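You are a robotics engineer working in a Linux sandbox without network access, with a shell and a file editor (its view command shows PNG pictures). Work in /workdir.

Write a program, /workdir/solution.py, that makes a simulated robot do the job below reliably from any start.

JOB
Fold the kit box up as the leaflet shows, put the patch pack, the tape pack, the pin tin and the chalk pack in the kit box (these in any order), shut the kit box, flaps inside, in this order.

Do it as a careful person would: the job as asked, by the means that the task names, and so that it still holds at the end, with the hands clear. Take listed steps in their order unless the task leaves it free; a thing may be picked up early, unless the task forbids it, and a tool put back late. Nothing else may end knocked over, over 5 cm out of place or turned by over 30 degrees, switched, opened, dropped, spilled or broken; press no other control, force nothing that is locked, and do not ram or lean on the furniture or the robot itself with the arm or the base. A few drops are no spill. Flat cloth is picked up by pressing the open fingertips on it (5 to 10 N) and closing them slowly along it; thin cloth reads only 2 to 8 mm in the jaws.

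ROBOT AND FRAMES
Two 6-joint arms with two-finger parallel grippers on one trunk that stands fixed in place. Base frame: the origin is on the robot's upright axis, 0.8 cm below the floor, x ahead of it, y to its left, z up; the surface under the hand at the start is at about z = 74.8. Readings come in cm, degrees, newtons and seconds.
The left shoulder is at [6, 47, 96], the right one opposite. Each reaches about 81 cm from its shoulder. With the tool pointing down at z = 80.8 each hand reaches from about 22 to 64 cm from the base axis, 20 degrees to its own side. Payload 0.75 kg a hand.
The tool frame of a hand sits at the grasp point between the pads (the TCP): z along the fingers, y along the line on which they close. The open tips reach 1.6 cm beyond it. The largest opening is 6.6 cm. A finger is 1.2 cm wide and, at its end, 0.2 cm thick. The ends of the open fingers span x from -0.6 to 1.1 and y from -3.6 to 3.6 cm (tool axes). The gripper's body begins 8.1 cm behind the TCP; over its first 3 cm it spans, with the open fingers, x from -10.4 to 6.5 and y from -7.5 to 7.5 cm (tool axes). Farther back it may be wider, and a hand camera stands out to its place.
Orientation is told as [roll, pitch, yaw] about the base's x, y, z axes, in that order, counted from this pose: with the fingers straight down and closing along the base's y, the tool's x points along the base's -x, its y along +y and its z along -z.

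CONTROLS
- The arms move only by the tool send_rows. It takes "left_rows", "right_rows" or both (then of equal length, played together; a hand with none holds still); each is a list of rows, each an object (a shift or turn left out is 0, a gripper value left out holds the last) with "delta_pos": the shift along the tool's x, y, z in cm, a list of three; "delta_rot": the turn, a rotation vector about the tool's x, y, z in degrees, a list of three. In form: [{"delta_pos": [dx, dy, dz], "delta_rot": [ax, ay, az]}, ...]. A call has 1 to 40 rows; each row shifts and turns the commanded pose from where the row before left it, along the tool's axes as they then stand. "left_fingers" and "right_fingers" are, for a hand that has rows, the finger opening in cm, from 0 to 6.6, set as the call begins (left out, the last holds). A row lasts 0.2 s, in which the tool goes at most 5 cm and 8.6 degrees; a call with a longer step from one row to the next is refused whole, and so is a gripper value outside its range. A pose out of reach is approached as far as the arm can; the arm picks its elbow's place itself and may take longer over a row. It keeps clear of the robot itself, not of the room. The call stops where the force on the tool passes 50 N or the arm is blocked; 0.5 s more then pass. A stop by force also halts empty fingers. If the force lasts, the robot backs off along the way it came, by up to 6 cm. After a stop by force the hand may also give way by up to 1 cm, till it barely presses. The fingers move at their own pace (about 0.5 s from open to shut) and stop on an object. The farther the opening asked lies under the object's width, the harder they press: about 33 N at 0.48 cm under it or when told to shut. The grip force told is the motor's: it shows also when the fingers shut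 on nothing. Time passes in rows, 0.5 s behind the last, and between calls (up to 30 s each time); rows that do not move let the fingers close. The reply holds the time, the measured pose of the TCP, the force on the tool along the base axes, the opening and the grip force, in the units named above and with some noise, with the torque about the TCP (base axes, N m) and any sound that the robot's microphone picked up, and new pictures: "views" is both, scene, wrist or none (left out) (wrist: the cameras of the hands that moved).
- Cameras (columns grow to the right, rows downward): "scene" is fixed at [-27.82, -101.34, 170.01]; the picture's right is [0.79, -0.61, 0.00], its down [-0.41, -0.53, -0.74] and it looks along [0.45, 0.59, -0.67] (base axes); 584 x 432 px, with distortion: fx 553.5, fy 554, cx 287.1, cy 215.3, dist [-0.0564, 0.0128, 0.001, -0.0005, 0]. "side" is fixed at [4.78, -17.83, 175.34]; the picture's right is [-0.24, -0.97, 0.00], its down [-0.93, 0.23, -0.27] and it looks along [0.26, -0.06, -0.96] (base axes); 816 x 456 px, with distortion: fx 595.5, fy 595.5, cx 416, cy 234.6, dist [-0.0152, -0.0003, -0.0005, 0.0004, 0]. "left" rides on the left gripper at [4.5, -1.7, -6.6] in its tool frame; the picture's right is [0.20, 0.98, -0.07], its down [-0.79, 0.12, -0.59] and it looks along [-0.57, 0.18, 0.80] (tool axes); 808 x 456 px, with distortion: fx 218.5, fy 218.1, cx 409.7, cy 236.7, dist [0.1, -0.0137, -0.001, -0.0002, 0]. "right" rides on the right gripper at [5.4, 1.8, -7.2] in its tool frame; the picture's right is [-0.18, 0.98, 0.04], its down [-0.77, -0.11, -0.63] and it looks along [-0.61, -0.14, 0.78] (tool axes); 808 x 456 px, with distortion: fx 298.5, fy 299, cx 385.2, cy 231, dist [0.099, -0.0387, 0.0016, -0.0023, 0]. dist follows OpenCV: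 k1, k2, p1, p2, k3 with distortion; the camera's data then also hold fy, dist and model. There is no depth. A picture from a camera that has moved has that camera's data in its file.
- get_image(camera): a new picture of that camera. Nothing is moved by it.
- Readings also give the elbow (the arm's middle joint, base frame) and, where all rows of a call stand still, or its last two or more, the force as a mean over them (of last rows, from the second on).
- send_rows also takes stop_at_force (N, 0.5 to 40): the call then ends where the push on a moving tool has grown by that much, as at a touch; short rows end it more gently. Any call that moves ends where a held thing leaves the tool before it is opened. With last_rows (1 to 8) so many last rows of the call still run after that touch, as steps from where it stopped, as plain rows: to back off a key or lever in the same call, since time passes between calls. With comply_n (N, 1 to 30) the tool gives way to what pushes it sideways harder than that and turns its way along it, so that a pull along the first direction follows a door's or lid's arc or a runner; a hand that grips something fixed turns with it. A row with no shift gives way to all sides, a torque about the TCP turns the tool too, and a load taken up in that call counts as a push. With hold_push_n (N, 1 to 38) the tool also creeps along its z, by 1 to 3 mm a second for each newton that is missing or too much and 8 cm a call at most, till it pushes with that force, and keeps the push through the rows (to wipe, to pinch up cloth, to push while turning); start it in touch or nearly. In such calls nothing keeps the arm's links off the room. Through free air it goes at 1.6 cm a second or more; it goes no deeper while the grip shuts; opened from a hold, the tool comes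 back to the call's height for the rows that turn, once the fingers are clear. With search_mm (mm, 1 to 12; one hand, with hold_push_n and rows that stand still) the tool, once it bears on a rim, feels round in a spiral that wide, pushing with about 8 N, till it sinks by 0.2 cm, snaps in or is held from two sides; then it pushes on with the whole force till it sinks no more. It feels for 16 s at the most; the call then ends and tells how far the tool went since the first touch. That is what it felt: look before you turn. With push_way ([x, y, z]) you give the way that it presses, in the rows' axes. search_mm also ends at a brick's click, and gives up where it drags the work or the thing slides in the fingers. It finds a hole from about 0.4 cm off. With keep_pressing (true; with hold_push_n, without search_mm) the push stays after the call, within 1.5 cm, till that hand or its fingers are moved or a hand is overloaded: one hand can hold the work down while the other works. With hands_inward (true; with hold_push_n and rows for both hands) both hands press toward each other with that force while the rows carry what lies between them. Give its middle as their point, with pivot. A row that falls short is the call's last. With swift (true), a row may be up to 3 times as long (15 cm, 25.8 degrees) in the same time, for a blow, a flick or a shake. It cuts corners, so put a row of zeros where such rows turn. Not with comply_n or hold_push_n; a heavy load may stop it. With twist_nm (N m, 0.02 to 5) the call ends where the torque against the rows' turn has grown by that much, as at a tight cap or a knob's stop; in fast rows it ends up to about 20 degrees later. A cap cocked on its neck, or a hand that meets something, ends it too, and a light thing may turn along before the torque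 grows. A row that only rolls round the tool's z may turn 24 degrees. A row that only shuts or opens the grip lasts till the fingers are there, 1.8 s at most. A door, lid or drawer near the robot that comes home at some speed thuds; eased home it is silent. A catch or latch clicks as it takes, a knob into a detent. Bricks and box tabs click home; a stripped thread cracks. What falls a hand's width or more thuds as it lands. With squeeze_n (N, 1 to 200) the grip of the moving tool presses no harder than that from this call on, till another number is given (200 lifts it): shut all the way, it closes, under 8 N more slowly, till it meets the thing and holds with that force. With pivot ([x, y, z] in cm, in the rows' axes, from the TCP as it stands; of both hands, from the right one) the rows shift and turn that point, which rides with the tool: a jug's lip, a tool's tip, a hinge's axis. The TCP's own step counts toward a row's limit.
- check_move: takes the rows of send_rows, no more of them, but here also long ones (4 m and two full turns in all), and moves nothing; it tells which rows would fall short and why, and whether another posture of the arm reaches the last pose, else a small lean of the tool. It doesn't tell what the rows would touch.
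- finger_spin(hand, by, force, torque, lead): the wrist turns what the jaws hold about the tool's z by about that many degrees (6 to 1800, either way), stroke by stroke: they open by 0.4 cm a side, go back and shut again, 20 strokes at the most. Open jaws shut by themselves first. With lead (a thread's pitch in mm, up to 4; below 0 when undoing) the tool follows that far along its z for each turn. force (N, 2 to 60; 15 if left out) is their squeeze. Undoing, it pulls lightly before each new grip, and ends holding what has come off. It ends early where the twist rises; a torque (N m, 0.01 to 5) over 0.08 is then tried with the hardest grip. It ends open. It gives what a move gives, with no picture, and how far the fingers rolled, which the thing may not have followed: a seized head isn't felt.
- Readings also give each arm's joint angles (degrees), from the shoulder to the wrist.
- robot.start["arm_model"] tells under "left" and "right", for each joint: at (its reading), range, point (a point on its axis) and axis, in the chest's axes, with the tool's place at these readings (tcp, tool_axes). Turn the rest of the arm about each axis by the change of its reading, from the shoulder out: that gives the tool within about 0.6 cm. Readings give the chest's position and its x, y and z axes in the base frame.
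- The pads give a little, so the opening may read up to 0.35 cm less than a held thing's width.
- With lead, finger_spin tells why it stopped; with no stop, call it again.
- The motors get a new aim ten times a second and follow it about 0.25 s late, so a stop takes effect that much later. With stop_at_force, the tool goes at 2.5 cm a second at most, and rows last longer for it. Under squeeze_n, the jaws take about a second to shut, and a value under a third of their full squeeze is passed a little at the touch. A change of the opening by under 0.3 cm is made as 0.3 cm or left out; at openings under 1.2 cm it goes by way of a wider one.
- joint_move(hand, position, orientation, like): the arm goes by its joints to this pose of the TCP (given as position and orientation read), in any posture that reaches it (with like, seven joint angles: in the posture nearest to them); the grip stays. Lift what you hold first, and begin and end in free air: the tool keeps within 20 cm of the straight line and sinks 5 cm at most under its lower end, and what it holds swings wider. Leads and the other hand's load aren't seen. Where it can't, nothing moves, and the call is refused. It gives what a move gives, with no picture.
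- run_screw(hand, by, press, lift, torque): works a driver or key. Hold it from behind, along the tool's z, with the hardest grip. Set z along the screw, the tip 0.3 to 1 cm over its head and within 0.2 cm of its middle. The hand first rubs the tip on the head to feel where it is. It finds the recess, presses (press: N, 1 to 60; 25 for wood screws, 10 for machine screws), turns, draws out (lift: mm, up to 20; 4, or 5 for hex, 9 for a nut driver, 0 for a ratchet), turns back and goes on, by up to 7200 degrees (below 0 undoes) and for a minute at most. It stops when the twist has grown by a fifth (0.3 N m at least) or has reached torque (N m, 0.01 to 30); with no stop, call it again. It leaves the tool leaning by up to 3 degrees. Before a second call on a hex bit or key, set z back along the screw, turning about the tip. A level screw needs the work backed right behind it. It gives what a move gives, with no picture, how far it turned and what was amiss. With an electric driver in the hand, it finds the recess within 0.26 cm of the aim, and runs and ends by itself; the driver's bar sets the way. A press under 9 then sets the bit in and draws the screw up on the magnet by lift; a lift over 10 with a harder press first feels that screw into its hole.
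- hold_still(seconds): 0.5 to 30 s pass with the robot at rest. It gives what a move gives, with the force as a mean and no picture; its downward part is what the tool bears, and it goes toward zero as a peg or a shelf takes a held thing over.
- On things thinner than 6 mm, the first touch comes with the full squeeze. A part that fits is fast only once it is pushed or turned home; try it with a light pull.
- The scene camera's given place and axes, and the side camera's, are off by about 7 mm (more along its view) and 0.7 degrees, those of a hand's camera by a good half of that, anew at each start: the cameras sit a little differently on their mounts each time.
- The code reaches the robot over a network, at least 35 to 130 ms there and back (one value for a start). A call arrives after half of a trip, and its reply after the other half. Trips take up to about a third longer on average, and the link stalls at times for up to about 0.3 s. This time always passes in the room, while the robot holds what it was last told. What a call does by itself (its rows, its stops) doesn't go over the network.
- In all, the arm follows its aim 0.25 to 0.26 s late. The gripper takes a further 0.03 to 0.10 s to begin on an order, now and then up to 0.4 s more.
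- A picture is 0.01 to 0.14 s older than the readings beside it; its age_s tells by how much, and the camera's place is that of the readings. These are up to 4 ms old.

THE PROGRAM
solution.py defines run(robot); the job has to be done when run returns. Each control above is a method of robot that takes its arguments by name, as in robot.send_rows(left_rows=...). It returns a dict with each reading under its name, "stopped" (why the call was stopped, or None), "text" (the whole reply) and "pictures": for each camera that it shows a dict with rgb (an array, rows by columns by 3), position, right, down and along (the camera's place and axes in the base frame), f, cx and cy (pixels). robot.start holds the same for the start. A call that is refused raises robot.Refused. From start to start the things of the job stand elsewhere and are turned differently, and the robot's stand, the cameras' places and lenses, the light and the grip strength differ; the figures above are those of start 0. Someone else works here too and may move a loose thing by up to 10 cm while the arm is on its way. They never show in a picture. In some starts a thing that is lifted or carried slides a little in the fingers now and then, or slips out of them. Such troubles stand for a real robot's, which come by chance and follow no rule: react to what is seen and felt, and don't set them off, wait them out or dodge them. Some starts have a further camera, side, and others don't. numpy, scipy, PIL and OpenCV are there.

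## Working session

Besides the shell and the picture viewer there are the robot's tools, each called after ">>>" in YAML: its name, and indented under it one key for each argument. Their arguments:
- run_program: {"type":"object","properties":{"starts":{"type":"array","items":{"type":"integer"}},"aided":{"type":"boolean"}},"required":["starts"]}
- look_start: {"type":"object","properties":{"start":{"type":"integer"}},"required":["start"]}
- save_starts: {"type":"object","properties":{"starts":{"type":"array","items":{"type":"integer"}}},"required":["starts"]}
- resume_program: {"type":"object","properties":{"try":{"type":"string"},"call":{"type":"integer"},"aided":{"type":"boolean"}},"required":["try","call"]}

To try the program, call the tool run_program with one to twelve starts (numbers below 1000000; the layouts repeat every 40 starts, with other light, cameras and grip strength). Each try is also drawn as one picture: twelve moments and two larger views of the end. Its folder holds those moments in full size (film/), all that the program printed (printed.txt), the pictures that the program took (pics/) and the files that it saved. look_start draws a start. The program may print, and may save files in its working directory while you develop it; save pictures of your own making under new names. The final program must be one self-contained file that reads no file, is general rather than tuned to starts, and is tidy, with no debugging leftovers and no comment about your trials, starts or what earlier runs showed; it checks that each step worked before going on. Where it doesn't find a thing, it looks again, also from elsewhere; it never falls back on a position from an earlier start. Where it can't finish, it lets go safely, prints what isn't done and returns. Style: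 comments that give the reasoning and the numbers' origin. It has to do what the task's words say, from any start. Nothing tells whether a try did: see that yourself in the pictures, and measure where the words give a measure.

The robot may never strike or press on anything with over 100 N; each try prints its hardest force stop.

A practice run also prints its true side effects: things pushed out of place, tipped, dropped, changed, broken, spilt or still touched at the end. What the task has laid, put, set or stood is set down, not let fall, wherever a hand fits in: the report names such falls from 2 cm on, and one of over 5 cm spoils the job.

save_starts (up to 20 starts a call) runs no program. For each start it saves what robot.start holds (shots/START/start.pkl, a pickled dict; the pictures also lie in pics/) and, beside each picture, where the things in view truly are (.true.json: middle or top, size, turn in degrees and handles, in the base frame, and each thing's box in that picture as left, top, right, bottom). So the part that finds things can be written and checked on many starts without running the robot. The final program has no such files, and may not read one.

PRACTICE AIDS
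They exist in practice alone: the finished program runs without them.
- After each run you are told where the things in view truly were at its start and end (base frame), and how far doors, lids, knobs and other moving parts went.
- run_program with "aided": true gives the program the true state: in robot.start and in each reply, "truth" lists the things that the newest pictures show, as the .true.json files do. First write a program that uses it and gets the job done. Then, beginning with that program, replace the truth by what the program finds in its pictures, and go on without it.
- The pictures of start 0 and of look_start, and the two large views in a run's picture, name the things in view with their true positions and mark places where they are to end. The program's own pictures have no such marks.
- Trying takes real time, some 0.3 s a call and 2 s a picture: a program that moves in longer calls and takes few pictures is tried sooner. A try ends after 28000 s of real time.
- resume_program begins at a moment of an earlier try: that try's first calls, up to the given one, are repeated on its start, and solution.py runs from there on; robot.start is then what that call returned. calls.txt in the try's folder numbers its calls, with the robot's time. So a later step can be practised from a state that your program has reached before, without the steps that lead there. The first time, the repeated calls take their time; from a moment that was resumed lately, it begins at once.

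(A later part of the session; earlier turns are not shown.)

```bash
cd /workdir && cat src/p1.py src/p2.py src/p3.py
```

```text
"""Fold the kit box, pack the four things and shut the lid with its flaps inside.

Lengths are in cm, angles in degrees (joint vectors in radians), forces in N.
A pose is (point, axes); a hand's point lies midway between its fingertips.

The box frame has its origin on the table under the middle of the floor panel,
Y towards the front wall and X towards the side wall that is farther from the robot.

Three properties of the card shape every step:
  * A crease keeps about 0.6 of the largest angle it was held at, so a panel that
    has to stand upright is bent to about 150 degrees first.
  * Card edges stick on the fingers (friction about 1.3), so a finger follows the
    arc of the panel that it moves and is never meant to slide on it.
  * The blank slides under a fraction of a newton, so a finger always holds it down.
"""
from collections import namedtuple
from functools import cached_property
from itertools import combinations, product

import cv2
import numpy as np
from scipy import ndimage
from scipy.spatial import cKDTree
from scipy.spatial.transform import Rotation

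HANDS = ("left", "right")
EX, EY, UP = np.eye(3)
OPEN = 6.6


class Setback(Exception):
    """A step did not go as it should; it can be tried again after a new look."""


# ---------------------------------------------------------------- geometry

def cos(degrees):
    return np.cos(np.radians(degrees))


def sin(degrees):
    return np.sin(np.radians(degrees))


def norm(v):
    return np.linalg.norm(v, axis=-1)


def unit(v):
    v = np.asarray(v, float)
    return v / (norm(v)[..., None] + 1e-12)


def other(hand):
    return HANDS[hand == "left"]


def about(index, radians):
    """Rotation matrices about the x, y or z axis (index 0, 1, 2), for any array of angles."""
    i, j = (index + 1) % 3, (index + 2) % 3
    R = np.zeros(np.shape(radians) + (3, 3))
    R[..., index, index] = 1
    R[..., i, i] = R[..., j, j] = np.cos(radians)
    R[..., j, i] = np.sin(radians)
    R[..., i, j] = -R[..., j, i]
    return R


def turn(axis, degrees):
    return cv2.Rodrigues(np.radians(degrees) * np.asarray(axis, float))[0]


def frame(z, y):
    """Tool axes with the fingers along z, closing as nearly as possible along y."""
    z = unit(z)
    y = unit(y - z * np.dot(y, z))
    return np.column_stack([np.cross(y, z), y, z])


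def turn_between(a, b):
    """Rotation vector from pose a to pose b, in a's axes and in degrees."""
    return np.degrees(Rotation.from_matrix(a[1].T @ b[1]).as_rotvec())


def blend(a, b, t):
    return a[0] + (b[0] - a[0]) * t, a[1] @ turn(turn_between(a, b), t)


def steps_between(a, b, shift, degrees):
    return max(1, int(np.ceil(max(norm(b[0] - a[0]) / shift, norm(turn_between(a, b)) / degrees))))


def shifted(pose, by):
    return pose[0] + by, pose[1]


def wrapped(degrees, period=360):
    return (degrees + period / 2) % period - period / 2


# ---------------------------------------------------------------- the arms

# Link geometry, as robot.start["arm_model"] gives it.
SHOULDER = {"left": np.array([6.0, 47.0, 96.0]), "right": np.array([6.0, -47.0, 96.0])}
UPPER_ARM, FOREARM, WRIST_TO_TIP, TCP_TO_TIP = 30.585, 30.0, 21.63, 1.65
UPPER_ARM_CRANK = np.radians(11.23)
FLANGE = np.array([[0, 0, 1.0], [0, 1, 0], [-1, 0, 0]])
POINTING_DOWN = np.diag([-1.0, 1.0, -1.0])
READING_SIGN = {"left": np.array([-1, 1, 1, -1, 1, -1]), "right": np.ones(6)}

# Working range of the joints: a little inside their limits, and with the wrist bent
# by 12 degrees or more, since its two rolls swing wildly when it is straight.
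JOINT_LOW = np.array([-100, -95, 5, -110, 12, -172])
JOINT_HIGH = np.array([100, 68, 165, 110, 123, 172])

# How far each joint trails its command, identified from commanded against read angles:
# degrees per N m of outer load, degrees per N m of own weight, and the friction band.
JOINT_GIVE = np.array([0.8, 0.15, 0.12, 0.85, 0.32, 3.5])
JOINT_SAG = np.array([0, -0.152, -0.114, -0.75, -0.3, 0])
JOINT_BAND = np.array([0.1, 0.166, 0.38, 0.18, 0.23, 0.2])
JOINT_BAND_PER_LOAD = np.array([0, 0.094, 0, 0, 0, 0])

# Spheres (x, y, z, radius; tool axes, from the fingertips) that cover the gripper's body:
# finger rail, bracket on the -x side, camera on the +x side, motor and wrist.
BODY = np.array([
    (0, 5.5, -11.5, 2.2), (0, -5.5, -11.5, 2.2), (0, 2.2, -12, 2.7), (0, -2.2, -12, 2.7),
    (-8.7, 0, -13.3, 2.9), (-5, 0, -14, 2.3), (5, 1.4, -8.8, 1.5), (5, -1.4, -8.8, 1.5),
    (3, 0, -11.5, 2.0), (0, 0, -16.5, 3.2), (0, 0, -21.6, 3.6)])


def hand_spheres(opening):
    """BODY followed by spheres along the two tapered fingers."""
    fingers = [(0, side * (opening / 2 + out), z, radius) for side in (1, -1)
               for out, z, radius in ((0.9, -8, 1.9), (0.7, -5, 1.7), (0.3, -2, 0.9))]
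    return np.vstack([BODY, fingers])


def carried_by(pose, points):
    """Points given in the axes of a pose (or of an array of poses), in the outer frame."""
    return pose[0][..., None, :] + points[..., :3] @ np.swapaxes(pose[1], -1, -2)


def chain(hand, q):
    """The hand's pose, and a point on each joint's axis with that axis."""
    waist = about(2, q[0])
    elbow = SHOULDER[hand] + (waist @ about(1, q[1] + UPPER_ARM_CRANK))[:, 2] * UPPER_ARM
    forearm = waist @ about(1, q[1] + q[2] - np.pi / 2)
    wrist = elbow + forearm[:, 0] * FOREARM
    rolled = forearm @ about(0, q[3])
    axes = rolled @ about(1, q[4]) @ about(0, q[5]) @ FLANGE
    points = np.array([SHOULDER[hand], SHOULDER[hand], elbow, wrist, wrist, wrist])
    lines = np.array([UP, waist[:, 1], waist[:, 1], forearm[:, 0], rolled[:, 1], axes[:, 2]])
    return (wrist + axes[:, 2] * WRIST_TO_TIP, axes), points, lines


def forward(hand, q):
    return chain(hand, q)[0]


def inverse(hand, pose):
    """Joint angles for a pose (or an array of poses), and the room left in cm.

    The room is negative out of reach; 4 degrees to a joint's limit count as 1 cm.
    """
    point, axes = pose
    wrist = point - axes[..., 2] * WRIST_TO_TIP - SHOULDER[hand]
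    out, span = norm(wrist[..., :2]), norm(wrist)
    waist = np.arctan2(wrist[..., 1], wrist[..., 0])
    corner = (UPPER_ARM ** 2 + span ** 2 - FOREARM ** 2) / (2 * UPPER_ARM * span)
    lean = np.arctan2(out, wrist[..., 2]) - np.arccos(np.clip(corner, -1, 1))
    dip = np.arctan2(UPPER_ARM * np.cos(lean) - wrist[..., 2], out - UPPER_ARM * np.sin(lean))
    M = about(1, -dip) @ about(2, -waist) @ axes @ FLANGE.T
    shoulder = lean - UPPER_ARM_CRANK
    q = np.stack([waist, shoulder, dip - shoulder + np.pi / 2,
                  np.arctan2(M[..., 1, 0], -M[..., 2, 0]), np.arccos(np.clip(M[..., 0, 0], -1, 1)),
                  np.arctan2(M[..., 0, 1], M[..., 0, 2])], axis=-1)
    to_limits = np.minimum(np.degrees(q) - JOINT_LOW, JOINT_HIGH - np.degrees(q)).min(axis=-1)
    return q, np.minimum(to_limits / 4, UPPER_ARM + FOREARM - 0.6 - span)


def weight_torques(pose, points, lines):
    """Torque (N m) of the arm's own weight about each joint, from three lumped masses."""
    lumps = ((1, 0.8, 0.3 * points[1] + 0.7 * points[2]),
             (2, 0.75, 0.4 * points[2] + 0.6 * points[3]),
             (5, 0.75, points[3] + pose[1] @ [-1, 0, 8]))
    torques = np.zeros(6)
    for last, mass, centre in lumps:
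        torques[:last + 1] += force_torques(centre, -UP * mass * 9.81, points, lines)[:last + 1]
    return torques


def force_torques(at, force, points, lines):
    return np.sum(np.cross((at - points) / 100, force) * lines, axis=1)


def read_pose(reply, hand):
    axes = Rotation.from_euler("xyz", reply[hand + "_orientation"], degrees=True).as_matrix()
    axes = axes @ POINTING_DOWN
    return reply[hand + "_position"] + axes[:, 2] * TCP_TO_TIP, axes


def tool_centre(pose):
    return shifted(pose, -pose[1][:, 2] * TCP_TO_TIP)


class Arm:
    """One arm's calibration, and the command that makes its soft joints end up at their aim."""

    def __init__(self, hand, reply):
        self.hand = hand
        self.offset = np.zeros(6)            # true joint angles minus read ones
        self.mount = camera_mount(reply, hand)
        self.mat_colours = []                # the mat as this arm's camera has shown it so far
        self.sent = read_pose(reply, hand)   # the pose that the robot was last told
        self.q = inverse(hand, self.sent)[0]  # the joint readings aimed at
        self.way = np.zeros(6)               # direction in which each joint last moved
        self.trim = np.zeros(6)              # degrees added after a look at the readings
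        self.force = np.zeros(3)             # force that the fingertips are to exert
        self.shut = False                    # whether the fingers were last told to shut

    def pose(self):
        return forward(self.hand, self.q + self.offset)

    def solve(self, pose):
        q, room = inverse(self.hand, pose)
        if room < -0.5:
            raise Setback(f"a pose is out of the {self.hand} hand's reach")
        return q - self.offset

    def command_for(self, q):
        """Aim at q and return the pose to send: q plus sag, friction band and load."""
        change = np.degrees(q - self.q)
        self.q = q
        self.way = np.clip(self.way + change / 0.1, -1, 1)
        self.trim *= np.exp(-np.abs(change).max() / 15)
        pose, points, lines = chain(self.hand, q)
        weight = weight_torques(pose, points, lines)
        lag = (JOINT_SAG * weight + self.way * (JOINT_BAND + JOINT_BAND_PER_LOAD * np.abs(weight))
               + JOINT_GIVE * force_torques(pose[0], self.force, points, lines) + self.trim)
        return forward(self.hand, q + np.radians(lag))


class Drive:
    """Moves both hands through true poses, and keeps the latest readings."""

    def __init__(self, robot):
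        self.robot = robot
        self.reply = robot.start
        self.arms = {hand: Arm(hand, robot.start) for hand in HANDS}
        self.clicks = 0

    def aim(self, hand):
        return self.arms[hand].pose()

    def joints(self, hand):
        return inverse(hand, read_pose(self.reply, hand))[0]

    def at(self, hand):
        return forward(hand, self.joints(hand) + self.arms[hand].offset)

    def opening(self, hand):
        return self.reply[hand + "_opening"]

    def push(self, hand):
        return self.reply[hand + "_wrist_force"][2]

    def take(self, reply):
        self.reply = reply
        self.clicks += sum(line.count("click") for line in reply["text"].split("\n")
                           if line.startswith("heard"))

    def wait(self, seconds):
        self.take(self.robot.hold_still(seconds=seconds))

    def play(self, tracks, **options):
        """Run joint tracks of equal length, cut into rows of legal size and calls of 40."""
        rows = {hand: [] for hand in tracks}
        for hand, arm in self.arms.items():
            arm.shut = options.get(hand + "_fingers", not arm.shut) == 0
        for qs in zip(*tracks.values()):
            legs = {hand: (self.arms[hand].sent, self.arms[hand].command_for(q))
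                    for hand, q in zip(tracks, qs)}
            count = max(steps_between(a, b, 4.5, 8.4) for a, b in legs.values())
            for hand, (a, b) in legs.items():
                poses = [tool_centre(blend(a, b, i / count)) for i in range(count + 1)]
                rows[hand] += [{"delta_pos": (p[1].T @ (n[0] - p[0])).tolist(),
                                "delta_rot": turn_between(p, n).tolist()}
                               for p, n in zip(poses, poses[1:])]
                self.arms[hand].sent = b
        for first in range(0, max(map(len, rows.values())), 40):
            part = {hand + "_rows": rows[hand][first:first + 40] for hand in tracks}
            self.take(self.robot.send_rows(**part, **options))
            if self.reply["stopped"]:
                return self.after_stop(tracks, options)

    def after_stop(self, tracks, options):
        """The robot takes card between half-open jaws for a held thing; then the move just goes on."""
        aims = {hand: (arm.q, arm.force) for hand, arm in self.arms.items()}
        for hand in HANDS:
            self.start_from_readings(hand)
        if "left the tool" not in self.reply["stopped"] or all(self.arms[hand].shut for hand in tracks):
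            raise Setback(f"the move was {self.reply['stopped']}")
        leader = next(iter(tracks))
        left = len(tracks[leader]) - norm(tracks[leader] - self.joints(leader)).argmin()
        for hand, (_, force) in aims.items():
            self.arms[hand].force = force
        self.play({hand: tracks.get(hand, [aims[hand][0]] * left)[-left:] for hand in HANDS}, **options)

    def start_from_readings(self, hand):
        """After a stop the robot holds the pose that it has got to."""
        arm = self.arms[hand]
        arm.force, arm.way, arm.trim = np.zeros(3), np.zeros(6), np.zeros(6)
        arm.q = self.joints(hand)
        arm.sent = arm.command_for(arm.q)

    def move_both(self, paths, step=2.5, degrees=6.5, still=0, **options):
        """Go straight through lists of poses, at most step cm and so many degrees a row."""
        paths = {hand: [self.aim(hand)] + path for hand, path in paths.items()}
        tracks = {hand: [] for hand in paths}
        for legs in zip(*(zip(path, path[1:]) for path in paths.values())):
            count = max(steps_between(a, b, step, degrees) for a, b in legs)
            for hand, (a, b) in zip(paths, legs):
                tracks[hand] += [self.arms[hand].solve(blend(a, b, (i + 1) / count))
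                                 for i in range(count)]
        self.play({hand: track + track[-1:] * still for hand, track in tracks.items()}, **options)

    def move(self, hand, *poses, fingers=None, **options):
        if fingers is not None:
            options[hand + "_fingers"] = float(np.clip(fingers, 0, OPEN))
        self.move_both({hand: list(poses) or [self.aim(hand)]}, **options)

    def rise(self, hand, height, **options):
        """Take the load off the fingertips, then go straight up as far as the arm reaches."""
        self.arms[hand].force = np.zeros(3)
        poses = [shifted(self.aim(hand), UP * h) for h in np.linspace(0, height, 5)]
        self.move(hand, *[p for p in poses if inverse(hand, p)[1] > -0.5], step=4, **options)

    def settle(self, hand, most=1.2):
        """Read what the lag model has missed, so that the next move makes up for it."""
        arm = self.arms[hand]
        miss = norm(self.at(hand)[0] - arm.pose()[0])
        if miss > most:
            raise Setback(f"the {hand} hand is held {miss:.1f} cm off its aim")
        arm.trim += 0.7 * np.degrees(arm.q - self.joints(hand))

    def keep_push(self, hand, newtons):
        """Correct the downward push of the next move by what the last reading lacks."""
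        force = self.arms[hand].force
        force[2] = np.clip(force[2] - 0.7 * (newtons - self.push(hand)), -2 * newtons, 0)

    def press(self, hand, pose, newtons):
        """From just above a surface: line up, touch down and bear on it."""
        self.move(hand, shifted(pose, UP * 0.7))
        self.settle(hand)
        self.move(hand, pose, step=0.35)
        self.arms[hand].force = -UP * 0.7 * newtons
        for _ in range(4):
            self.move(hand)
            if self.push(hand) > 0.85 * newtons:
                return
            self.keep_push(hand, newtons)
        if self.push(hand) < 0.5 * newtons:
            raise Setback(f"the {hand} hand found nothing to press on")

    def resend(self, hand):
        """Rows are relative, so tell the robot the absolute pose again whenever it is safe."""
        arm = self.arms[hand]
        point, axes = tool_centre(arm.sent)
        angles = Rotation.from_matrix(axes @ POINTING_DOWN).as_euler("xyz", degrees=True)
        posture = np.insert(np.degrees(arm.q) * READING_SIGN[hand], 2, 0)
        try:
            self.take(self.robot.joint_move(
                hand=hand, position=point.tolist(), orientation=angles.tolist(), like=posture.tolist()))
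        except self.robot.Refused:
            pass
        if norm(self.at(hand)[0] - arm.pose()[0]) > 2.5:
            self.start_from_readings(hand)
            raise Setback(f"the {hand} hand did not get where it was sent")


# ---------------------------------------------------------------- the box

CARD = 0.3   # thickness; every crease turns about the middle of it
WALL = 5.3   # height of all four walls

# A panel hangs on its parent by a crease that lies `at` cm from the middle in direction
# `out`. The outlines are the die-cut of the flat blank, measured in top views.
Panel = namedtuple("Panel", "parent out at width outline")


def die_cut():
    def mirrored(*half):
        return list(half) + [(-x, y) for x, y in half[::-1]]

    panels = {
        "floor": Panel(None, EY, 0, 0, mirrored((8.65, -8.16), (8.65, 8.16))),
        "front": Panel("floor", EY, 8.16, WALL, mirrored((8.7, 8.16), (8.7, 13.46))),
        "rim": Panel("front", EY, 13.46, 0.68, mirrored((8.4, 13.46), (8.4, 14.14))),
        "inner": Panel("rim", EY, 14.14, 5.06, mirrored((8.4, 14.14), (8.05, 19.2))),
        "back": Panel("floor", -EY, 8.16, WALL, mirrored((8.55, -13.45), (8.55, -8.16))),
        "lid": Panel("back", -EY, 13.45, 15.35, mirrored((8.2, -28.8), (8.2, -13.45))),
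        "tuck": Panel("lid", -EY, 28.8, 4.5, mirrored((6.5, -33.3), (7.6, -28.8)))}
    ear = [(8.95, 7.85), (13.75, 7.85), (13.75, 11.9), (12.7, 13.8), (8.95, 13.8)]
    wing = [(8.2, -14.1), (9.0, -14.4), (10.2, -15.4), (11.5, -17.1), (12.6, -19.0),
            (12.6, -26.4), (8.2, -28.1)]
    side = [(8.65, -7.85), (13.95, -7.85), (13.95, 7.85), (8.65, 7.85)]
    tab = [(3.1, 19.2), (6.4, 19.2), (6.3, 19.5), (3.2, 19.5)]
    for name, s in (("far", 1), ("near", -1)):
        wall = name + " side"
        panels[wall] = Panel("floor", s * EX, 8.65, WALL, np.multiply(side, (s, 1)))
        panels[name + " front ear"] = Panel(wall, EY, 7.81, 6.0, np.multiply(ear, (s, 1)))
        panels[name + " back ear"] = Panel(wall, -EY, 7.81, 6.0, np.multiply(ear, (s, -1)))
        panels[name + " wing"] = Panel("lid", s * EX, 8.2, 4.4, np.multiply(wing, (s, 1)))
        panels[name + " tab"] = Panel("inner", EY, 19.2, 0.3, np.multiply(tab, (s, 1)))
    return panels


PANELS = die_cut()


def panel_sides(outline):
    """Start, end and outward normal of each side of a convex outline."""
    starts = np.column_stack([outline, np.zeros(len(outline))])
    ends = np.roll(starts, -1, axis=0)
    normals = unit(np.cross(ends - starts, UP))
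    outward = np.sign(np.sum(normals * (starts - starts.mean(axis=0)), axis=1))
    return starts, ends, normals * outward[:, None]


SIDES = [panel_sides(panel.outline) for panel in PANELS.values()]


def edge_samples(spacing=0.7):
    """Along both faces of every panel's rim: panel number, point, rim normal, face normal."""
    rows = []
    for number, sides in enumerate(SIDES):
        for start, end, normal in zip(*sides):
            count = round(norm(end - start) / spacing)
            for i, face in product(range(count), (1, -1)):
                point = start + (end - start) * (i + 0.5) / count + UP * CARD * (face > 0)
                rows.append((number, point, normal, UP * face))
    return [np.array(column) for column in zip(*rows)]


EDGE_PANEL, EDGE_POINT, EDGE_NORMAL, EDGE_FACE = edge_samples()


def panel_poses(angles):
    """For each panel, the pose that takes points of the flat blank into the box frame."""
    poses = {None: (np.zeros(3), np.eye(3))}
    for name, panel in PANELS.items():
        crease = panel.out * panel.at + UP * CARD / 2
        bend = turn([panel.out[1], -panel.out[0], 0], angles[name])
        point, axes = poses[panel.parent]
        poses[name] = point + axes @ (crease - bend @ crease), axes @ bend
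    del poses[None]
    return poses


def folded_edges(angles):
    """The edge samples of the folded card in the box frame: points, rim and face normals."""
    points, axes = (np.array(part)[EDGE_PANEL] for part in zip(*panel_poses(angles).values()))
    at, normal, face = (np.einsum("nij,nj->ni", axes, v) for v in (EDGE_POINT, EDGE_NORMAL, EDGE_FACE))
    return points + at, normal, face


def card_cloud(angles):
    """Points all over the folded card (rims, and two rings inside them), for clearances."""
    points = folded_edges(angles)[0]
    middles = np.array([points[EDGE_PANEL == n].mean(axis=0) for n in range(len(PANELS))])[EDGE_PANEL]
    return np.vstack([points[::4], (0.3 * middles + 0.7 * points)[::8], (0.7 * middles + 0.3 * points)[::16]])


def first_card_hit(angles, eye, points):
    """Where the rays from eye through points first meet card (1 = at the point, inf = never)."""
    first = np.full(len(points), np.inf)
    for (origin, axes), (starts, _, normals) in zip(panel_poses(angles).values(), SIDES):
        source, rays = (eye - origin) @ axes, (points - eye) @ axes
        t = (CARD / 2 - source[2]) / (rays[:, 2] + 1e-12)
        inside = ((source + rays * t[:, None]) @ normals.T <= np.sum(starts * normals, axis=1)).all(axis=1)
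        first = np.where(inside & (t > 0), np.minimum(first, t), first)
    return first


def place_pose(place, table):
    """Pose of the box frame for a place (x, y, turn) or an array of places."""
    place = np.asarray(place, float)
    point = place.copy()
    point[..., 2] = table
    return point, about(2, np.radians(place[..., 2]))


class Box:
    """What is known of the box: where it lies and how far each crease is bent."""

    def __init__(self, table):
        self.table = table
        self.place = None
        self.angles = dict.fromkeys(PANELS, 0.0)

    def pose(self):
        return place_pose(self.place, self.table)

    def lid_angles(self):
        """The back wall's angle and the lid's, both counted from the table."""
        return np.cumsum([self.angles["back"], self.angles["lid"]])

    def to_world(self, pose):
        origin, axes = self.pose()
        return origin + axes @ pose[0], axes @ pose[1]

    def to_box(self, points):
        origin, axes = self.pose()
        return (points - origin) @ axes


# ---------------------------------------------------------------- pictures

def arm_spheres(hand, q, opening):
    """Centres and radii of spheres that cover the hand and the forearm."""
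    pose, points, _ = chain(hand, q)
    spheres = hand_spheres(opening)
    forearm = np.linspace(points[2], points[3], 7)[:-1]
    return np.vstack([carried_by(pose, spheres), forearm]), np.append(spheres[:, 3], [3.5] * 6)


def camera_mount(reply, hand):
    """The hand camera's pose in the hand's axes, as the robot tells it."""
    picture = reply["pictures"][hand]
    point, axes = read_pose(reply, hand)
    camera_axes = np.column_stack([picture["right"], picture["down"], picture["along"]])
    return (picture["position"] - point) @ axes, Rotation.from_matrix(axes.T @ camera_axes).as_matrix()


def sample(image, pixels):
    """Values of an image at an array of pixel positions (0 outside)."""
    flat = np.asarray(pixels, np.float32).reshape(len(pixels), -1, 2)
    values = cv2.remap(image, flat, None, cv2.INTER_LINEAR) if len(flat) else np.zeros(0)
    return values.reshape(pixels.shape[:-1] + image.shape[2:])


class View:
    """A hand camera's picture, freed of its lens distortion."""

    def __init__(self, drive, hand):
        picture = drive.reply["pictures"][hand]
        self.arm, self.q = drive.arms[hand], drive.joints(hand)
        self.focal = np.array([picture["f"], picture.get("fy", picture["f"])])
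        self.centre = np.array([picture["cx"], picture["cy"]])
        lens = np.array([[self.focal[0], 0, self.centre[0]], [0, self.focal[1], self.centre[1]], [0, 0, 1]])
        distortion = np.asarray(picture.get("dist", np.zeros(5)), float)
        rgb = np.asarray(picture["rgb"], np.uint8)
        self.rgb = cv2.undistort(rgb, lens, distortion)
        framed = cv2.undistort(np.full(rgb.shape[:2], 255, np.uint8), lens, distortion) == 255
        self.clear = ndimage.binary_erosion(framed & ~self.hidden(drive), iterations=2).astype(np.uint8)
        self.note_mat()

    def note_mat(self):
        """Of all large things the green mat has the least red; that gives this camera's cast."""
        coarse = cv2.GaussianBlur(self.rgb.astype(np.float32), (0, 0), 3)[self.clear > 0] + 10
        red = coarse[:, 0] / coarse[:, 1]
        mat = coarse[red <= np.percentile(red, 6)]
        self.arm.mat_colours.append(np.append(np.median(mat[:, ::2] / mat[:, 1:2], axis=0), np.median(mat[:, 1])))

    @cached_property
    def marks(self):
        """Tell colours by their log ratios to green, against the mat's: that cancels shadows.

        In red, card then has about 0.2 and the patch pack 0.75; in blue, the tape pack
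        has 0.5 and the chalk pack -0.8. Warmth is about 0.15 on the mat and 1 on card.
        """
        mat_red, mat_blue, brightness = np.percentile(self.arm.mat_colours, 35, axis=0)
        red, green, blue = cv2.split(cv2.GaussianBlur(self.rgb.astype(np.float32), (0, 0), 0.9) + 10)
        redness, blueness = np.log(red / green / mat_red), np.log(blue / green / mat_blue)
        mat = (redness < 0.085) & (blueness < 0.2) & (self.clear > 0)
        if mat.mean() > 0.02:
            brightness = np.median(green[mat])
        warmth = np.float32((red - 0.92 * mat_red * green) / (0.6 * brightness))
        return {"warmth": warmth, "mat": mat, "patch pack": redness > 0.48,
                "tape pack": blueness > 0.22, "chalk pack": (blueness < -0.44) & (redness > 0.2),
                "pin tin": warmth > 0.42}   # the tin is as green as the mat, but its label is white

    def pose(self):
        point, axes = forward(self.arm.hand, self.q + self.arm.offset)
        return point + axes @ self.arm.mount[0], axes @ self.arm.mount[1]

    def pixels(self, points):
        eye, axes = self.pose()
        local = (points - eye) @ axes
        return self.centre + self.focal * local[..., :2] / np.maximum(local[..., 2:], 0.1)

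    def rays(self, pixels):
        across = (pixels - self.centre) / self.focal
        return unit(np.concatenate([across, np.ones_like(across[..., :1])], axis=-1)) @ self.pose()[1].T

    def hidden(self, drive):
        """The pixels that this hand's own fingers or the other arm may cover."""
        hand, second = self.arm.hand, drive.arms[other(self.arm.hand)]
        centres, radii = arm_spheres(second.hand, second.q + second.offset, drive.opening(second.hand))
        half = drive.opening(hand) / 2
        fingers = np.vstack([np.linspace((0.3, side * (half + 0.2), 0, 1.0), (x, side * (half + 1.7), -8, 2.3), 16)
                             for side, x in product((1, -1), (1.4, -1.5))])
        centres = np.vstack([centres, carried_by(drive.at(hand), fingers)]) - self.pose()[0]
        radii = np.append(radii + 1.5, fingers[:, 3])
        rows, columns = self.rgb.shape[:2]
        rays = self.rays(np.dstack(np.meshgrid(np.arange(2, columns, 4), np.arange(2, rows, 4))))
        covered = (rays @ centres.T > np.sqrt(np.maximum(norm(centres) ** 2 - radii ** 2, 0))).any(axis=-1)
        return cv2.resize(covered.astype(np.uint8), (columns, rows)) > 0
```

```bash
cd /workdir && cat src/p4.py src/p5.py
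```

```text
# ---------------------------------------------------------------- finding the box

def silhouette(view, box, among=slice(None)):
    """The edge samples with no card beside them as this camera sees it, and their outward ways."""
    numbers = np.arange(len(EDGE_POINT))[among]
    points, normals, faces = (part[among] for part in folded_edges(box.angles))
    eye = box.to_box(view.pose()[0])
    rays = unit(points - eye)
    outward = unit(np.cross(np.cross(normals, faces), rays))
    outward *= np.sign(np.sum(outward * (normals + faces), axis=1))[:, None]
    keep = np.sum(normals * rays, axis=1) * np.sum(faces * rays, axis=1) < 0
    keep[keep] = np.isinf(first_card_hit(box.angles, eye, (points + 0.55 * outward)[keep]))
    return numbers[keep], points[keep], outward[keep]


def outline_contrast(view, pose, points, outward, width):
    """How much warmer the picture is just inside an outline than outside, for each box pose."""
    inside, outside = (view.pixels(carried_by(pose, points + outward * way)) for way in (-width, width))
    seen = sample(view.clear, inside) * sample(view.clear, outside)
    return (seen * np.clip(sample(view.marks["warmth"], inside) - sample(view.marks["warmth"], outside), -0.2, 0.5)).sum(axis=-1)


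def search_place(views, box, reach, degrees):
    """Move the box to the place within reach that suits the pictures best, coarse to fine."""
    while reach > 0.5:
        shifts = np.linspace(-reach, reach, 15)
        places = box.place + np.array(list(product(shifts, shifts, np.linspace(-degrees, degrees, 17))))
        poses, every = place_pose(places, box.table), 3 if reach > 3 else 1
        scores = sum(outline_contrast(view, poses, *silhouette(view, box, slice(0, None, every))[1:],
                                      max(reach / 8, 0.25)) for view in views)
        box.place = places[scores.argmax()]
        reach, degrees = reach / 4, degrees / 4


def match_edges(view, box, reach):
    """Across the expected outline, find the steepest fall of warmth within `reach` degrees."""
    numbers, points, outward = silhouette(view, box)
    expected = view.pixels(carried_by(box.pose(), points))
    rim = np.cross(outward, points - box.to_box(view.pose()[0]))
    across = unit(view.pixels(carried_by(box.pose(), points + unit(rim) * 0.05)) - expected)[:, ::-1] * (-1, 1)
    pixels = np.radians(reach) * view.focal[0]
    steps = np.arange(-round(pixels) - 1.5, round(pixels) + 1.6, 0.5)
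    lines = expected[:, None] + across[:, None] * steps[:, None]
    profile = sample(view.marks["warmth"], lines)
    fall = (profile[:, :-4] - profile[:, 4:]) * sample(view.clear, lines)[:, 2:-2]
    best = (fall * (1 - 0.4 * (steps[2:-2] / pixels) ** 2))[:, 1:-1].argmax(axis=1)
    before, peak, after = (fall[np.arange(len(best)), best + i] for i in range(3))
    found = steps[best + 3] + 0.25 * np.clip((before - after) / np.minimum(before - 2 * peak + after, -1e-6), -2, 2)
    good = (peak > 0.12) & (np.minimum(before, after) > 0) & (np.abs(found) < pixels - 0.3)
    return numbers[good], (expected + across * found[:, None])[good], across[good]


def fit_edges(views, box, apply, spread, reaches):
    """Adjust some unknowns, of the given prior spread, till the model's outline lies on the seen one.

    Returns the share of the outline in view that then has an edge within 1.5 pixels.
    """
    x = np.zeros(len(spread))

    def misses(values):
        apply(values * spread)
        points = carried_by(box.pose(), folded_edges(box.angles)[0])
        return np.concatenate([np.sum((view.pixels(points[numbers]) - seen) * across, axis=1)
                               for view, (numbers, seen, across) in zip(views, matches)])

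    for reach in reaches:
        matches = [match_edges(view, box, reach) for view in views]
        miss = misses(x)
        slopes = np.column_stack([(misses(x + step) - miss) / 0.01 for step in np.eye(len(x)) * 0.01])
        change, noise = np.zeros(len(x)), reach * 1.2   # pixels; wrong matches lie farther off
        for _ in range(4):
            weighted = slopes.T / (noise ** 2 + (miss + slopes @ change) ** 2) / 4
            change = -np.linalg.solve(weighted @ slopes + np.eye(len(x)), weighted @ miss + x)
        x += change
        miss = misses(x)
    in_view = sum(sample(view.clear, view.pixels(carried_by(box.pose(), silhouette(view, box)[1]))).sum()
                  for view in views)
    return np.sum(np.abs(miss) < 1.5) / max(in_view, 60)


def calibrate(views, box, arms):
    """The flat blank is the target for the joints' zero errors, the camera mounts and the table."""
    place, table, before = box.place, box.table, [(arm, arm.offset, arm.mount) for arm in arms]

    def apply(x):
        box.place, box.table = place + x[:3], table + x[3]
        for (arm, offset, mount), values in zip(before, x[4:].reshape(-1, 12)):
            arm.offset = offset + np.radians(values[:6])
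            arm.mount = mount[0] + values[6:9], turn(values[9:], 1) @ mount[1]

    # The spreads follow the robot's data sheet: wrist errors of a few degrees, mounts 4 mm off.
    per_arm = [1.2, 0.6, 0.6, 2.5, 2.5, 2.5] + [0.3] * 3 + [0.4] * 3
    return fit_edges(views, box, apply, np.array([3, 3, 6, 1] + per_arm * len(before)),
                     (7, 6, 5, 4, 3, 2, 1.3, 0.8, 0.6))


def outline_score(views, box, width=0.25):
    return sum(outline_contrast(view, box.pose(), *silhouette(view, box)[1:], width) for view in views)


def was_moved(view, box):
    """Whether a view shows the box clearly better at some other place than at the known one."""
    here, score = box.place, outline_score([view], box, 0.6)
    outline = view.pixels(carried_by(box.pose(), silhouette(view, box)[1]))
    if score > 0.22 * sample(view.clear, outline).sum():
        return False
    search_place([view], box, 12, 30)
    if outline_score([view], box, 0.6) > 2 * score + 12 and norm((box.place - here) * (1, 1, 0.2)) > 1.5:
        return True
    box.place = here
    return False


def track(views, box, creases):
    """Update the box's place and the named creases; returns the share of the outline that fits."""
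    search_place(views, box, 2.5, 10)
    for name in creases:
        scores = {}
        for box.angles[name] in range(0, 120, 4):
            scores[box.angles[name]] = outline_score(views, box)
        box.angles[name] = max(scores, key=scores.get)
    place, angles = box.place, dict(box.angles)

    def apply(x):
        box.place = place + x[:3]
        box.angles.update({name: angles[name] + change for name, change in zip(creases, x[3:])})

    return fit_edges(views, box, apply, np.array([1, 1, 3] + [5] * len(creases)), (2, 1.3, 0.8, 0.6))


# ---------------------------------------------------------------- finding the things, mapping the table

# Usual length and width; each varies by some percent. All four are about 2 cm high.
SIZES = {"patch pack": (5.5, 5.5), "tape pack": (7.8, 3.9), "chalk pack": (5.2, 3.8), "pin tin": (4.7, 4.7)}
TIN_LABEL = 0.72   # diameter of the label over that of the tin
MAP_LOW, MAP_HIGH = np.array([0, -85]), np.array([90, 65])


class Thing(namedtuple("Thing", "middle heading length width")):
    """A pack or the tin as it lies: the middle of its underside, and the way of its length."""

    @property
    def radius(self):
        return np.hypot(self.length, self.width) / 2

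    def cloud(self):
        local = np.array(list(product(np.linspace(-0.5, 0.5, 8), np.linspace(-0.5, 0.5, 6), (0.2, 1.8))))
        return carried_by((self.middle, turn(UP, self.heading)), local * (self.length, self.width, 1))


def map_grid(cell, height):
    x, y = np.meshgrid(*(np.arange(low, high, cell) for low, high in zip(MAP_LOW, MAP_HIGH)), indexing="ij")
    return np.dstack([x, y, np.full_like(x, height, float)])


def votes(views, names, cell, heights):
    """For each mark and map cell, the share of the views that show it there at all heights.

    Steep views count most. Where no view reaches, the share is 0.
    """
    grids = [np.float32(map_grid(cell, height)) for height in heights]
    marked, seen = dict.fromkeys(names, 0.0), 0.03
    for view in views:
        pixels = [np.float32(view.pixels(grid)) for grid in grids]
        sight = np.float32(view.pose()[0]) - grids[0]
        weight = (sight[..., 2] / norm(sight)) ** 4 * np.all([sample(view.clear, p) for p in pixels], axis=0)
        seen = seen + weight
        for name in names:
            marked[name] += weight * np.all([sample(np.uint8(view.marks[name]), p) for p in pixels], axis=0)
    return {name: marked[name] / seen for name in names}


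def blobs(mask, cell):
    """Map points of each blob in a mask, and of each pair of them: a label parts a pack in two."""
    labels, _ = ndimage.label(ndimage.binary_opening(ndimage.binary_closing(mask)))
    parts = [np.float32(MAP_LOW + (np.argwhere(labels[window] == number) + [w.start for w in window]) * cell)
             for number, window in enumerate(ndimage.find_objects(labels), start=1)]
    parts = [part for part in parts if len(part) * cell ** 2 > 1.5]
    return parts + [np.vstack(pair) for pair in combinations(parts, 2) if norm(pair[0][0] - pair[1][0]) < 9]


def find_things(views, expected, level, within, cell=0.2):
    """For each name in `expected`, the blob of its colour that is most like it and nearest.

    A spot belongs to a pack's footprint where its colour shows both near the bottom and
    at the top, which takes the side faces out of slanting views.
    """
    shares = votes(views, list(SIZES)[:3], cell, [level + 1.8, level + 0.6])
    shares.update(votes(views, ["pin tin"], cell, [level + 2.1]))
    found = {}
    for name in expected:
        (length, width), tin, least = SIZES[name], name == "pin tin", 1.0
        for points in blobs(shares[name] > 0.5, cell):
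            middle, sides, heading = cv2.minAreaRect(points)
            filled = cv2.contourArea(cv2.convexHull(points)) / np.prod(sides)
            long, short = (np.sort(sides)[::-1] + cell / 2) / (TIN_LABEL if tin else 1)
            thing = Thing(np.append(middle, level), heading + 90 * (sides[0] < sides[1]), long, short)
            away = norm(thing.middle - expected[name])
            cost = (1.2 * (abs(np.log(long / length)) + abs(np.log(short / width)))
                    + 2 * abs(filled - (0.82 if tin else 0.93)) + away / 70)
            free = all(norm(thing.middle - t.middle) > 2.5 for n, t in found.items() if n != name)
            if cost < least and away < within and free:
                found[name], least = thing, cost
    return found


def platform_gap(points):
    """Distance to the slab that carries the arms (x under 18, z 77 to 84, from check_move).

    The robot keeps its command clear of it, and that of a pressing hand lies 2 cm below the hand.
    """
    ahead, off_level = points[..., 0] - 18.7, np.abs(points[..., 2] - 81.5) - 4.5
    return np.where((ahead > 0) & (off_level > 0), np.hypot(ahead, off_level), np.maximum(ahead, off_level))


class Room:
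    """The table's outline, and the distance to whatever stands on it besides the job's things."""

    def __init__(self, views, box, things):
        self.table = box.table
        ground = map_grid(1, box.table)
        share = votes(views, ["mat"], 0.5, [box.table])["mat"]
        share = ndimage.minimum_filter(ndimage.median_filter(share, 3), 2)[::2, ::2]
        from_above = first_card_hit(box.angles, UP * 999, box.to_box(ground).reshape(-1, 3))
        taken = np.isfinite(from_above).reshape(share.shape)
        for points in [carried_by(box.pose(), card_cloud(box.angles))] + [t.cloud() for t in things]:
            taken |= cKDTree(points).query(ground)[0] < 1.7
        labels, _ = ndimage.label(ndimage.binary_opening((share > 0.5) | taken, iterations=2))
        open_mat = (labels == np.bincount(labels[taken]).argmax()) & ~taken

        # The table's edges and the leaflet's foot all run the same two ways.
        slope = np.gradient(ndimage.gaussian_filter(np.maximum(share, taken), 1.5))
        telling = ~ndimage.binary_dilation(taken, iterations=3) & (ground[..., 0] > 22)
        self.axes = turn(UP, np.angle(np.sum(telling * (slope[0] + 1j * slope[1]) ** 4), deg=True) / 4)[:, :2]
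        along = ground[open_mat] @ self.axes
        self.low, self.high = np.percentile(along, [0.2, 99.8], axis=0)

        blocked = (share < 0.35) & ~taken & (self.inside(ground) > 2.5) & (ground[..., 0] > 20)
        behind_things = ndimage.binary_dilation(taken, iterations=2)   # mat that they merely hide
        labels, count = ndimage.label(blocked & (~behind_things | ndimage.binary_opening(blocked, np.ones((3, 3)))))
        behind_box = box.to_world((np.zeros(3), np.eye(3)))[0] + self.axes[:, 0] * 30
        leaflet = np.bincount(labels[(labels > 0) & (norm(ground - behind_box) < 20)], minlength=1).argmax()
        solid = np.zeros(share.shape + (45,), bool)
        for number in range(1, count + 1):
            spot = labels == number
            if number == leaflet:   # 27 cm tall, leaning back by 36 degrees
                for z in range(28):
                    solid[..., z] |= ndimage.shift(spot, self.axes[:2, 0] * 0.7 * z, order=0)
            else:                   # its height is not seen: take it for as tall as it is broad
                solid[spot, :min(round(1.2 * np.sqrt(spot.sum())), 13)] = True
        self.distance = np.float32(ndimage.distance_transform_edt(~solid) - ndimage.distance_transform_edt(solid))

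    def inside(self, points):
        """How far points lie inside the table's edges."""
        along = points @ self.axes
        return np.minimum(along - self.low, self.high - along).min(axis=-1)

    def gap(self, points):
        cells = np.moveaxis(points - np.append(MAP_LOW, self.table), -1, 0)
        standing = ndimage.map_coordinates(self.distance, cells, order=1, mode="nearest") - 0.5
        return np.minimum(standing, platform_gap(points))


class Scene:
    """All that is known of the table and of what lies on it."""

    def __init__(self):
        self.box = Box(table=74.5)   # the task's figure; calibration finds the true height
        self.things = {}             # those on the table, in the base frame
        self.packed = {}             # those in the box, in its frame
        self.room = None

    def find(self, views, name=None, within=np.inf):
        """Note where some views show one thing, or all; returns whether any was seen."""
        anywhere = carried_by(self.box.pose(), EY * 30)[0]
        expected = {n: self.things[n].middle if n in self.things else anywhere for n in SIZES}
        in_box = name is not None and np.abs(self.box.to_box(expected[name])).max() < 8
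        found = find_things(views, expected, self.box.table + CARD * in_box, within)
        found = {n: thing for n, thing in found.items() if name in (n, None)}
        self.things.update(found)
        return bool(found)

    def map(self, views):
        self.find(views)
        self.room = Room(views, self.box, self.things.values())

    def card_and_things(self, without=None):
        in_box = np.vstack([card_cloud(self.box.angles)] + [thing.cloud() for thing in self.packed.values()])
        on_table = [thing.cloud() for name, thing in self.things.items() if name != without]
        return cKDTree(np.vstack(on_table + [carried_by(self.box.pose(), in_box)]))

    def gap(self, centres, radii):
        gaps = [platform_gap(centres), centres[:, 2] - self.box.table]
        if self.room:
            gaps += [self.room.gap(centres), self.card_and_things().query(centres)[0]]
        return (np.min(gaps, axis=0) - radii).min()


# ---------------------------------------------------------------- moving about

def bearing_from(hand, point):
    away = point - SHOULDER[hand]
    return np.degrees(np.arctan2(away[1], away[0]))


def leaning(bearing, tilt, heading):
    """Tool axes with the fingers tilted towards `bearing` and the camera facing `heading`."""
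    return turn([sin(bearing), -cos(bearing), 0], tilt) @ turn(UP, heading) @ POINTING_DOWN


def spheres_gap(a, b):
    return (norm(a[0][:, None] - b[0]) - a[1][:, None] - b[1]).min()


class Pilot:
    """Takes the hands through free air and points their cameras."""

    # Drawn in above the robot's platform, out of the other hand's way and sight.
    REST = {"left": (np.array([27.0, 38, 104]), POINTING_DOWN),
            "right": (np.array([27.0, -42, 104]), POINTING_DOWN)}

    def __init__(self, drive, scene):
        self.drive, self.scene = drive, scene
        self.at_work = set()   # hands that must not be sent out of the way

    def gap(self, hand, track, opening, alone=False):
        """The least room that the arm has along a joint track; an idle hand gets a wider berth."""
        second = self.drive.arms[other(hand)]
        spheres = [np.concatenate(part) for part in zip(*(
            arm_spheres(hand, q + self.drive.arms[hand].offset, opening) for q in track))]
        beside = arm_spheres(second.hand, second.q + second.offset, self.drive.opening(second.hand))
        between = spheres_gap(spheres, beside) - 2.5 * (second.hand not in self.at_work)
        return min(self.scene.gap(*spheres), np.inf if alone else between)

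    def route(self, hand, pose, opening):
        """The lowest clear joint track to a pose, and its gap; leaning the upper arm back lifts it."""
        start, goal = self.drive.arms[hand].q, self.drive.arms[hand].solve(pose)
        wanted = min(2.5, self.gap(hand, [start, goal], opening) - 0.2)
        routes = []
        for lean, draw in ((0, 0), (7, 0), (9, 5), (15, 0), (20, 12), (28, 0), (38, 22), (50, 15)):
            lift = np.radians([0, -lean, draw, 0, 0, 0])
            lifted = [np.clip(q + lift, np.radians(JOINT_LOW - 2), np.radians(JOINT_HIGH + 2)) for q in (start, goal)]
            corners = [start] + lifted * (lean > 0) + [goal]
            track = [a + (b - a) * t for a, b in zip(corners, corners[1:])
                     for t in np.linspace(0, 1, 2 + int(np.degrees(norm((b - a) * [2, 2, 2, 1, 1, 1])) / 8))[1:]]
            routes.append((self.gap(hand, track, opening), track))
            if routes[-1][0] >= wanted:
                break
        return max(routes, key=lambda route: route[0])

    def travel(self, hand, pose, fingers=None):
        widest = max(self.drive.opening(hand), fingers or 0)
        gap, track = self.route(hand, pose, widest)
        blocked_by_other = gap < min(1, self.gap(hand, track, widest, alone=True))
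        if blocked_by_other and pose is not self.REST[hand] and other(hand) not in self.at_work:
            self.park(other(hand))
            gap, track = self.route(hand, pose, widest)
        if gap < min(0, self.gap(hand, [self.drive.arms[hand].q], widest)) - 0.6:
            raise Setback(f"the {hand} hand has no free way to {pose[0].round().tolist()}")
        self.drive.play({hand: track + track[-1:]}, **({} if fingers is None else {hand + "_fingers": fingers}))

    def park(self, hand):
        if norm(self.drive.aim(hand)[0] - self.REST[hand][0]) > 4:
            self.travel(hand, self.REST[hand])

    def view_from(self, hand, pose, fingers=OPEN):
        self.travel(hand, pose, float(fingers))
        self.drive.resend(hand)
        self.drive.move(hand, views="wrist")
        return View(self.drive, hand)

    def viewpoints(self, hand, target, seen_at):
        """Free poses that have a target at one of the given points of the tool frame."""
        bearing, found = bearing_from(hand, target), []
        for point, tilt, swing, heading in product(seen_at, (0, 18, 35, 50), (0, 50, -50), range(-180, 180, 30)):
            axes = leaning(bearing + swing, tilt, heading)
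            pose = target - axes @ point, axes
            q, room = inverse(hand, pose)
            looks_down = (axes @ self.drive.arms[hand].mount[1])[2, 2] < -cos(75)
            if (tilt or not swing) and looks_down and room > 1 and self.gap(hand, [q], OPEN, alone=True) > 3:
                found.append(pose)
        return found


def most_varied(hand, poses, count):
    """So many of the poses that differ most in their joint angles, sorted by wrist roll."""
    joints = np.reshape([inverse(hand, pose)[0] for pose in poses], (-1, 6)) * [2, 2, 2, 1.5, 2, 1]
    chosen = [0][:len(poses)]
    while len(chosen) < min(count, len(poses)):
        chosen.append(norm(joints[:, None] - joints[chosen]).min(axis=1).argmax())
    return [poses[i] for i in sorted(chosen, key=lambda i: joints[i, 5])]
```

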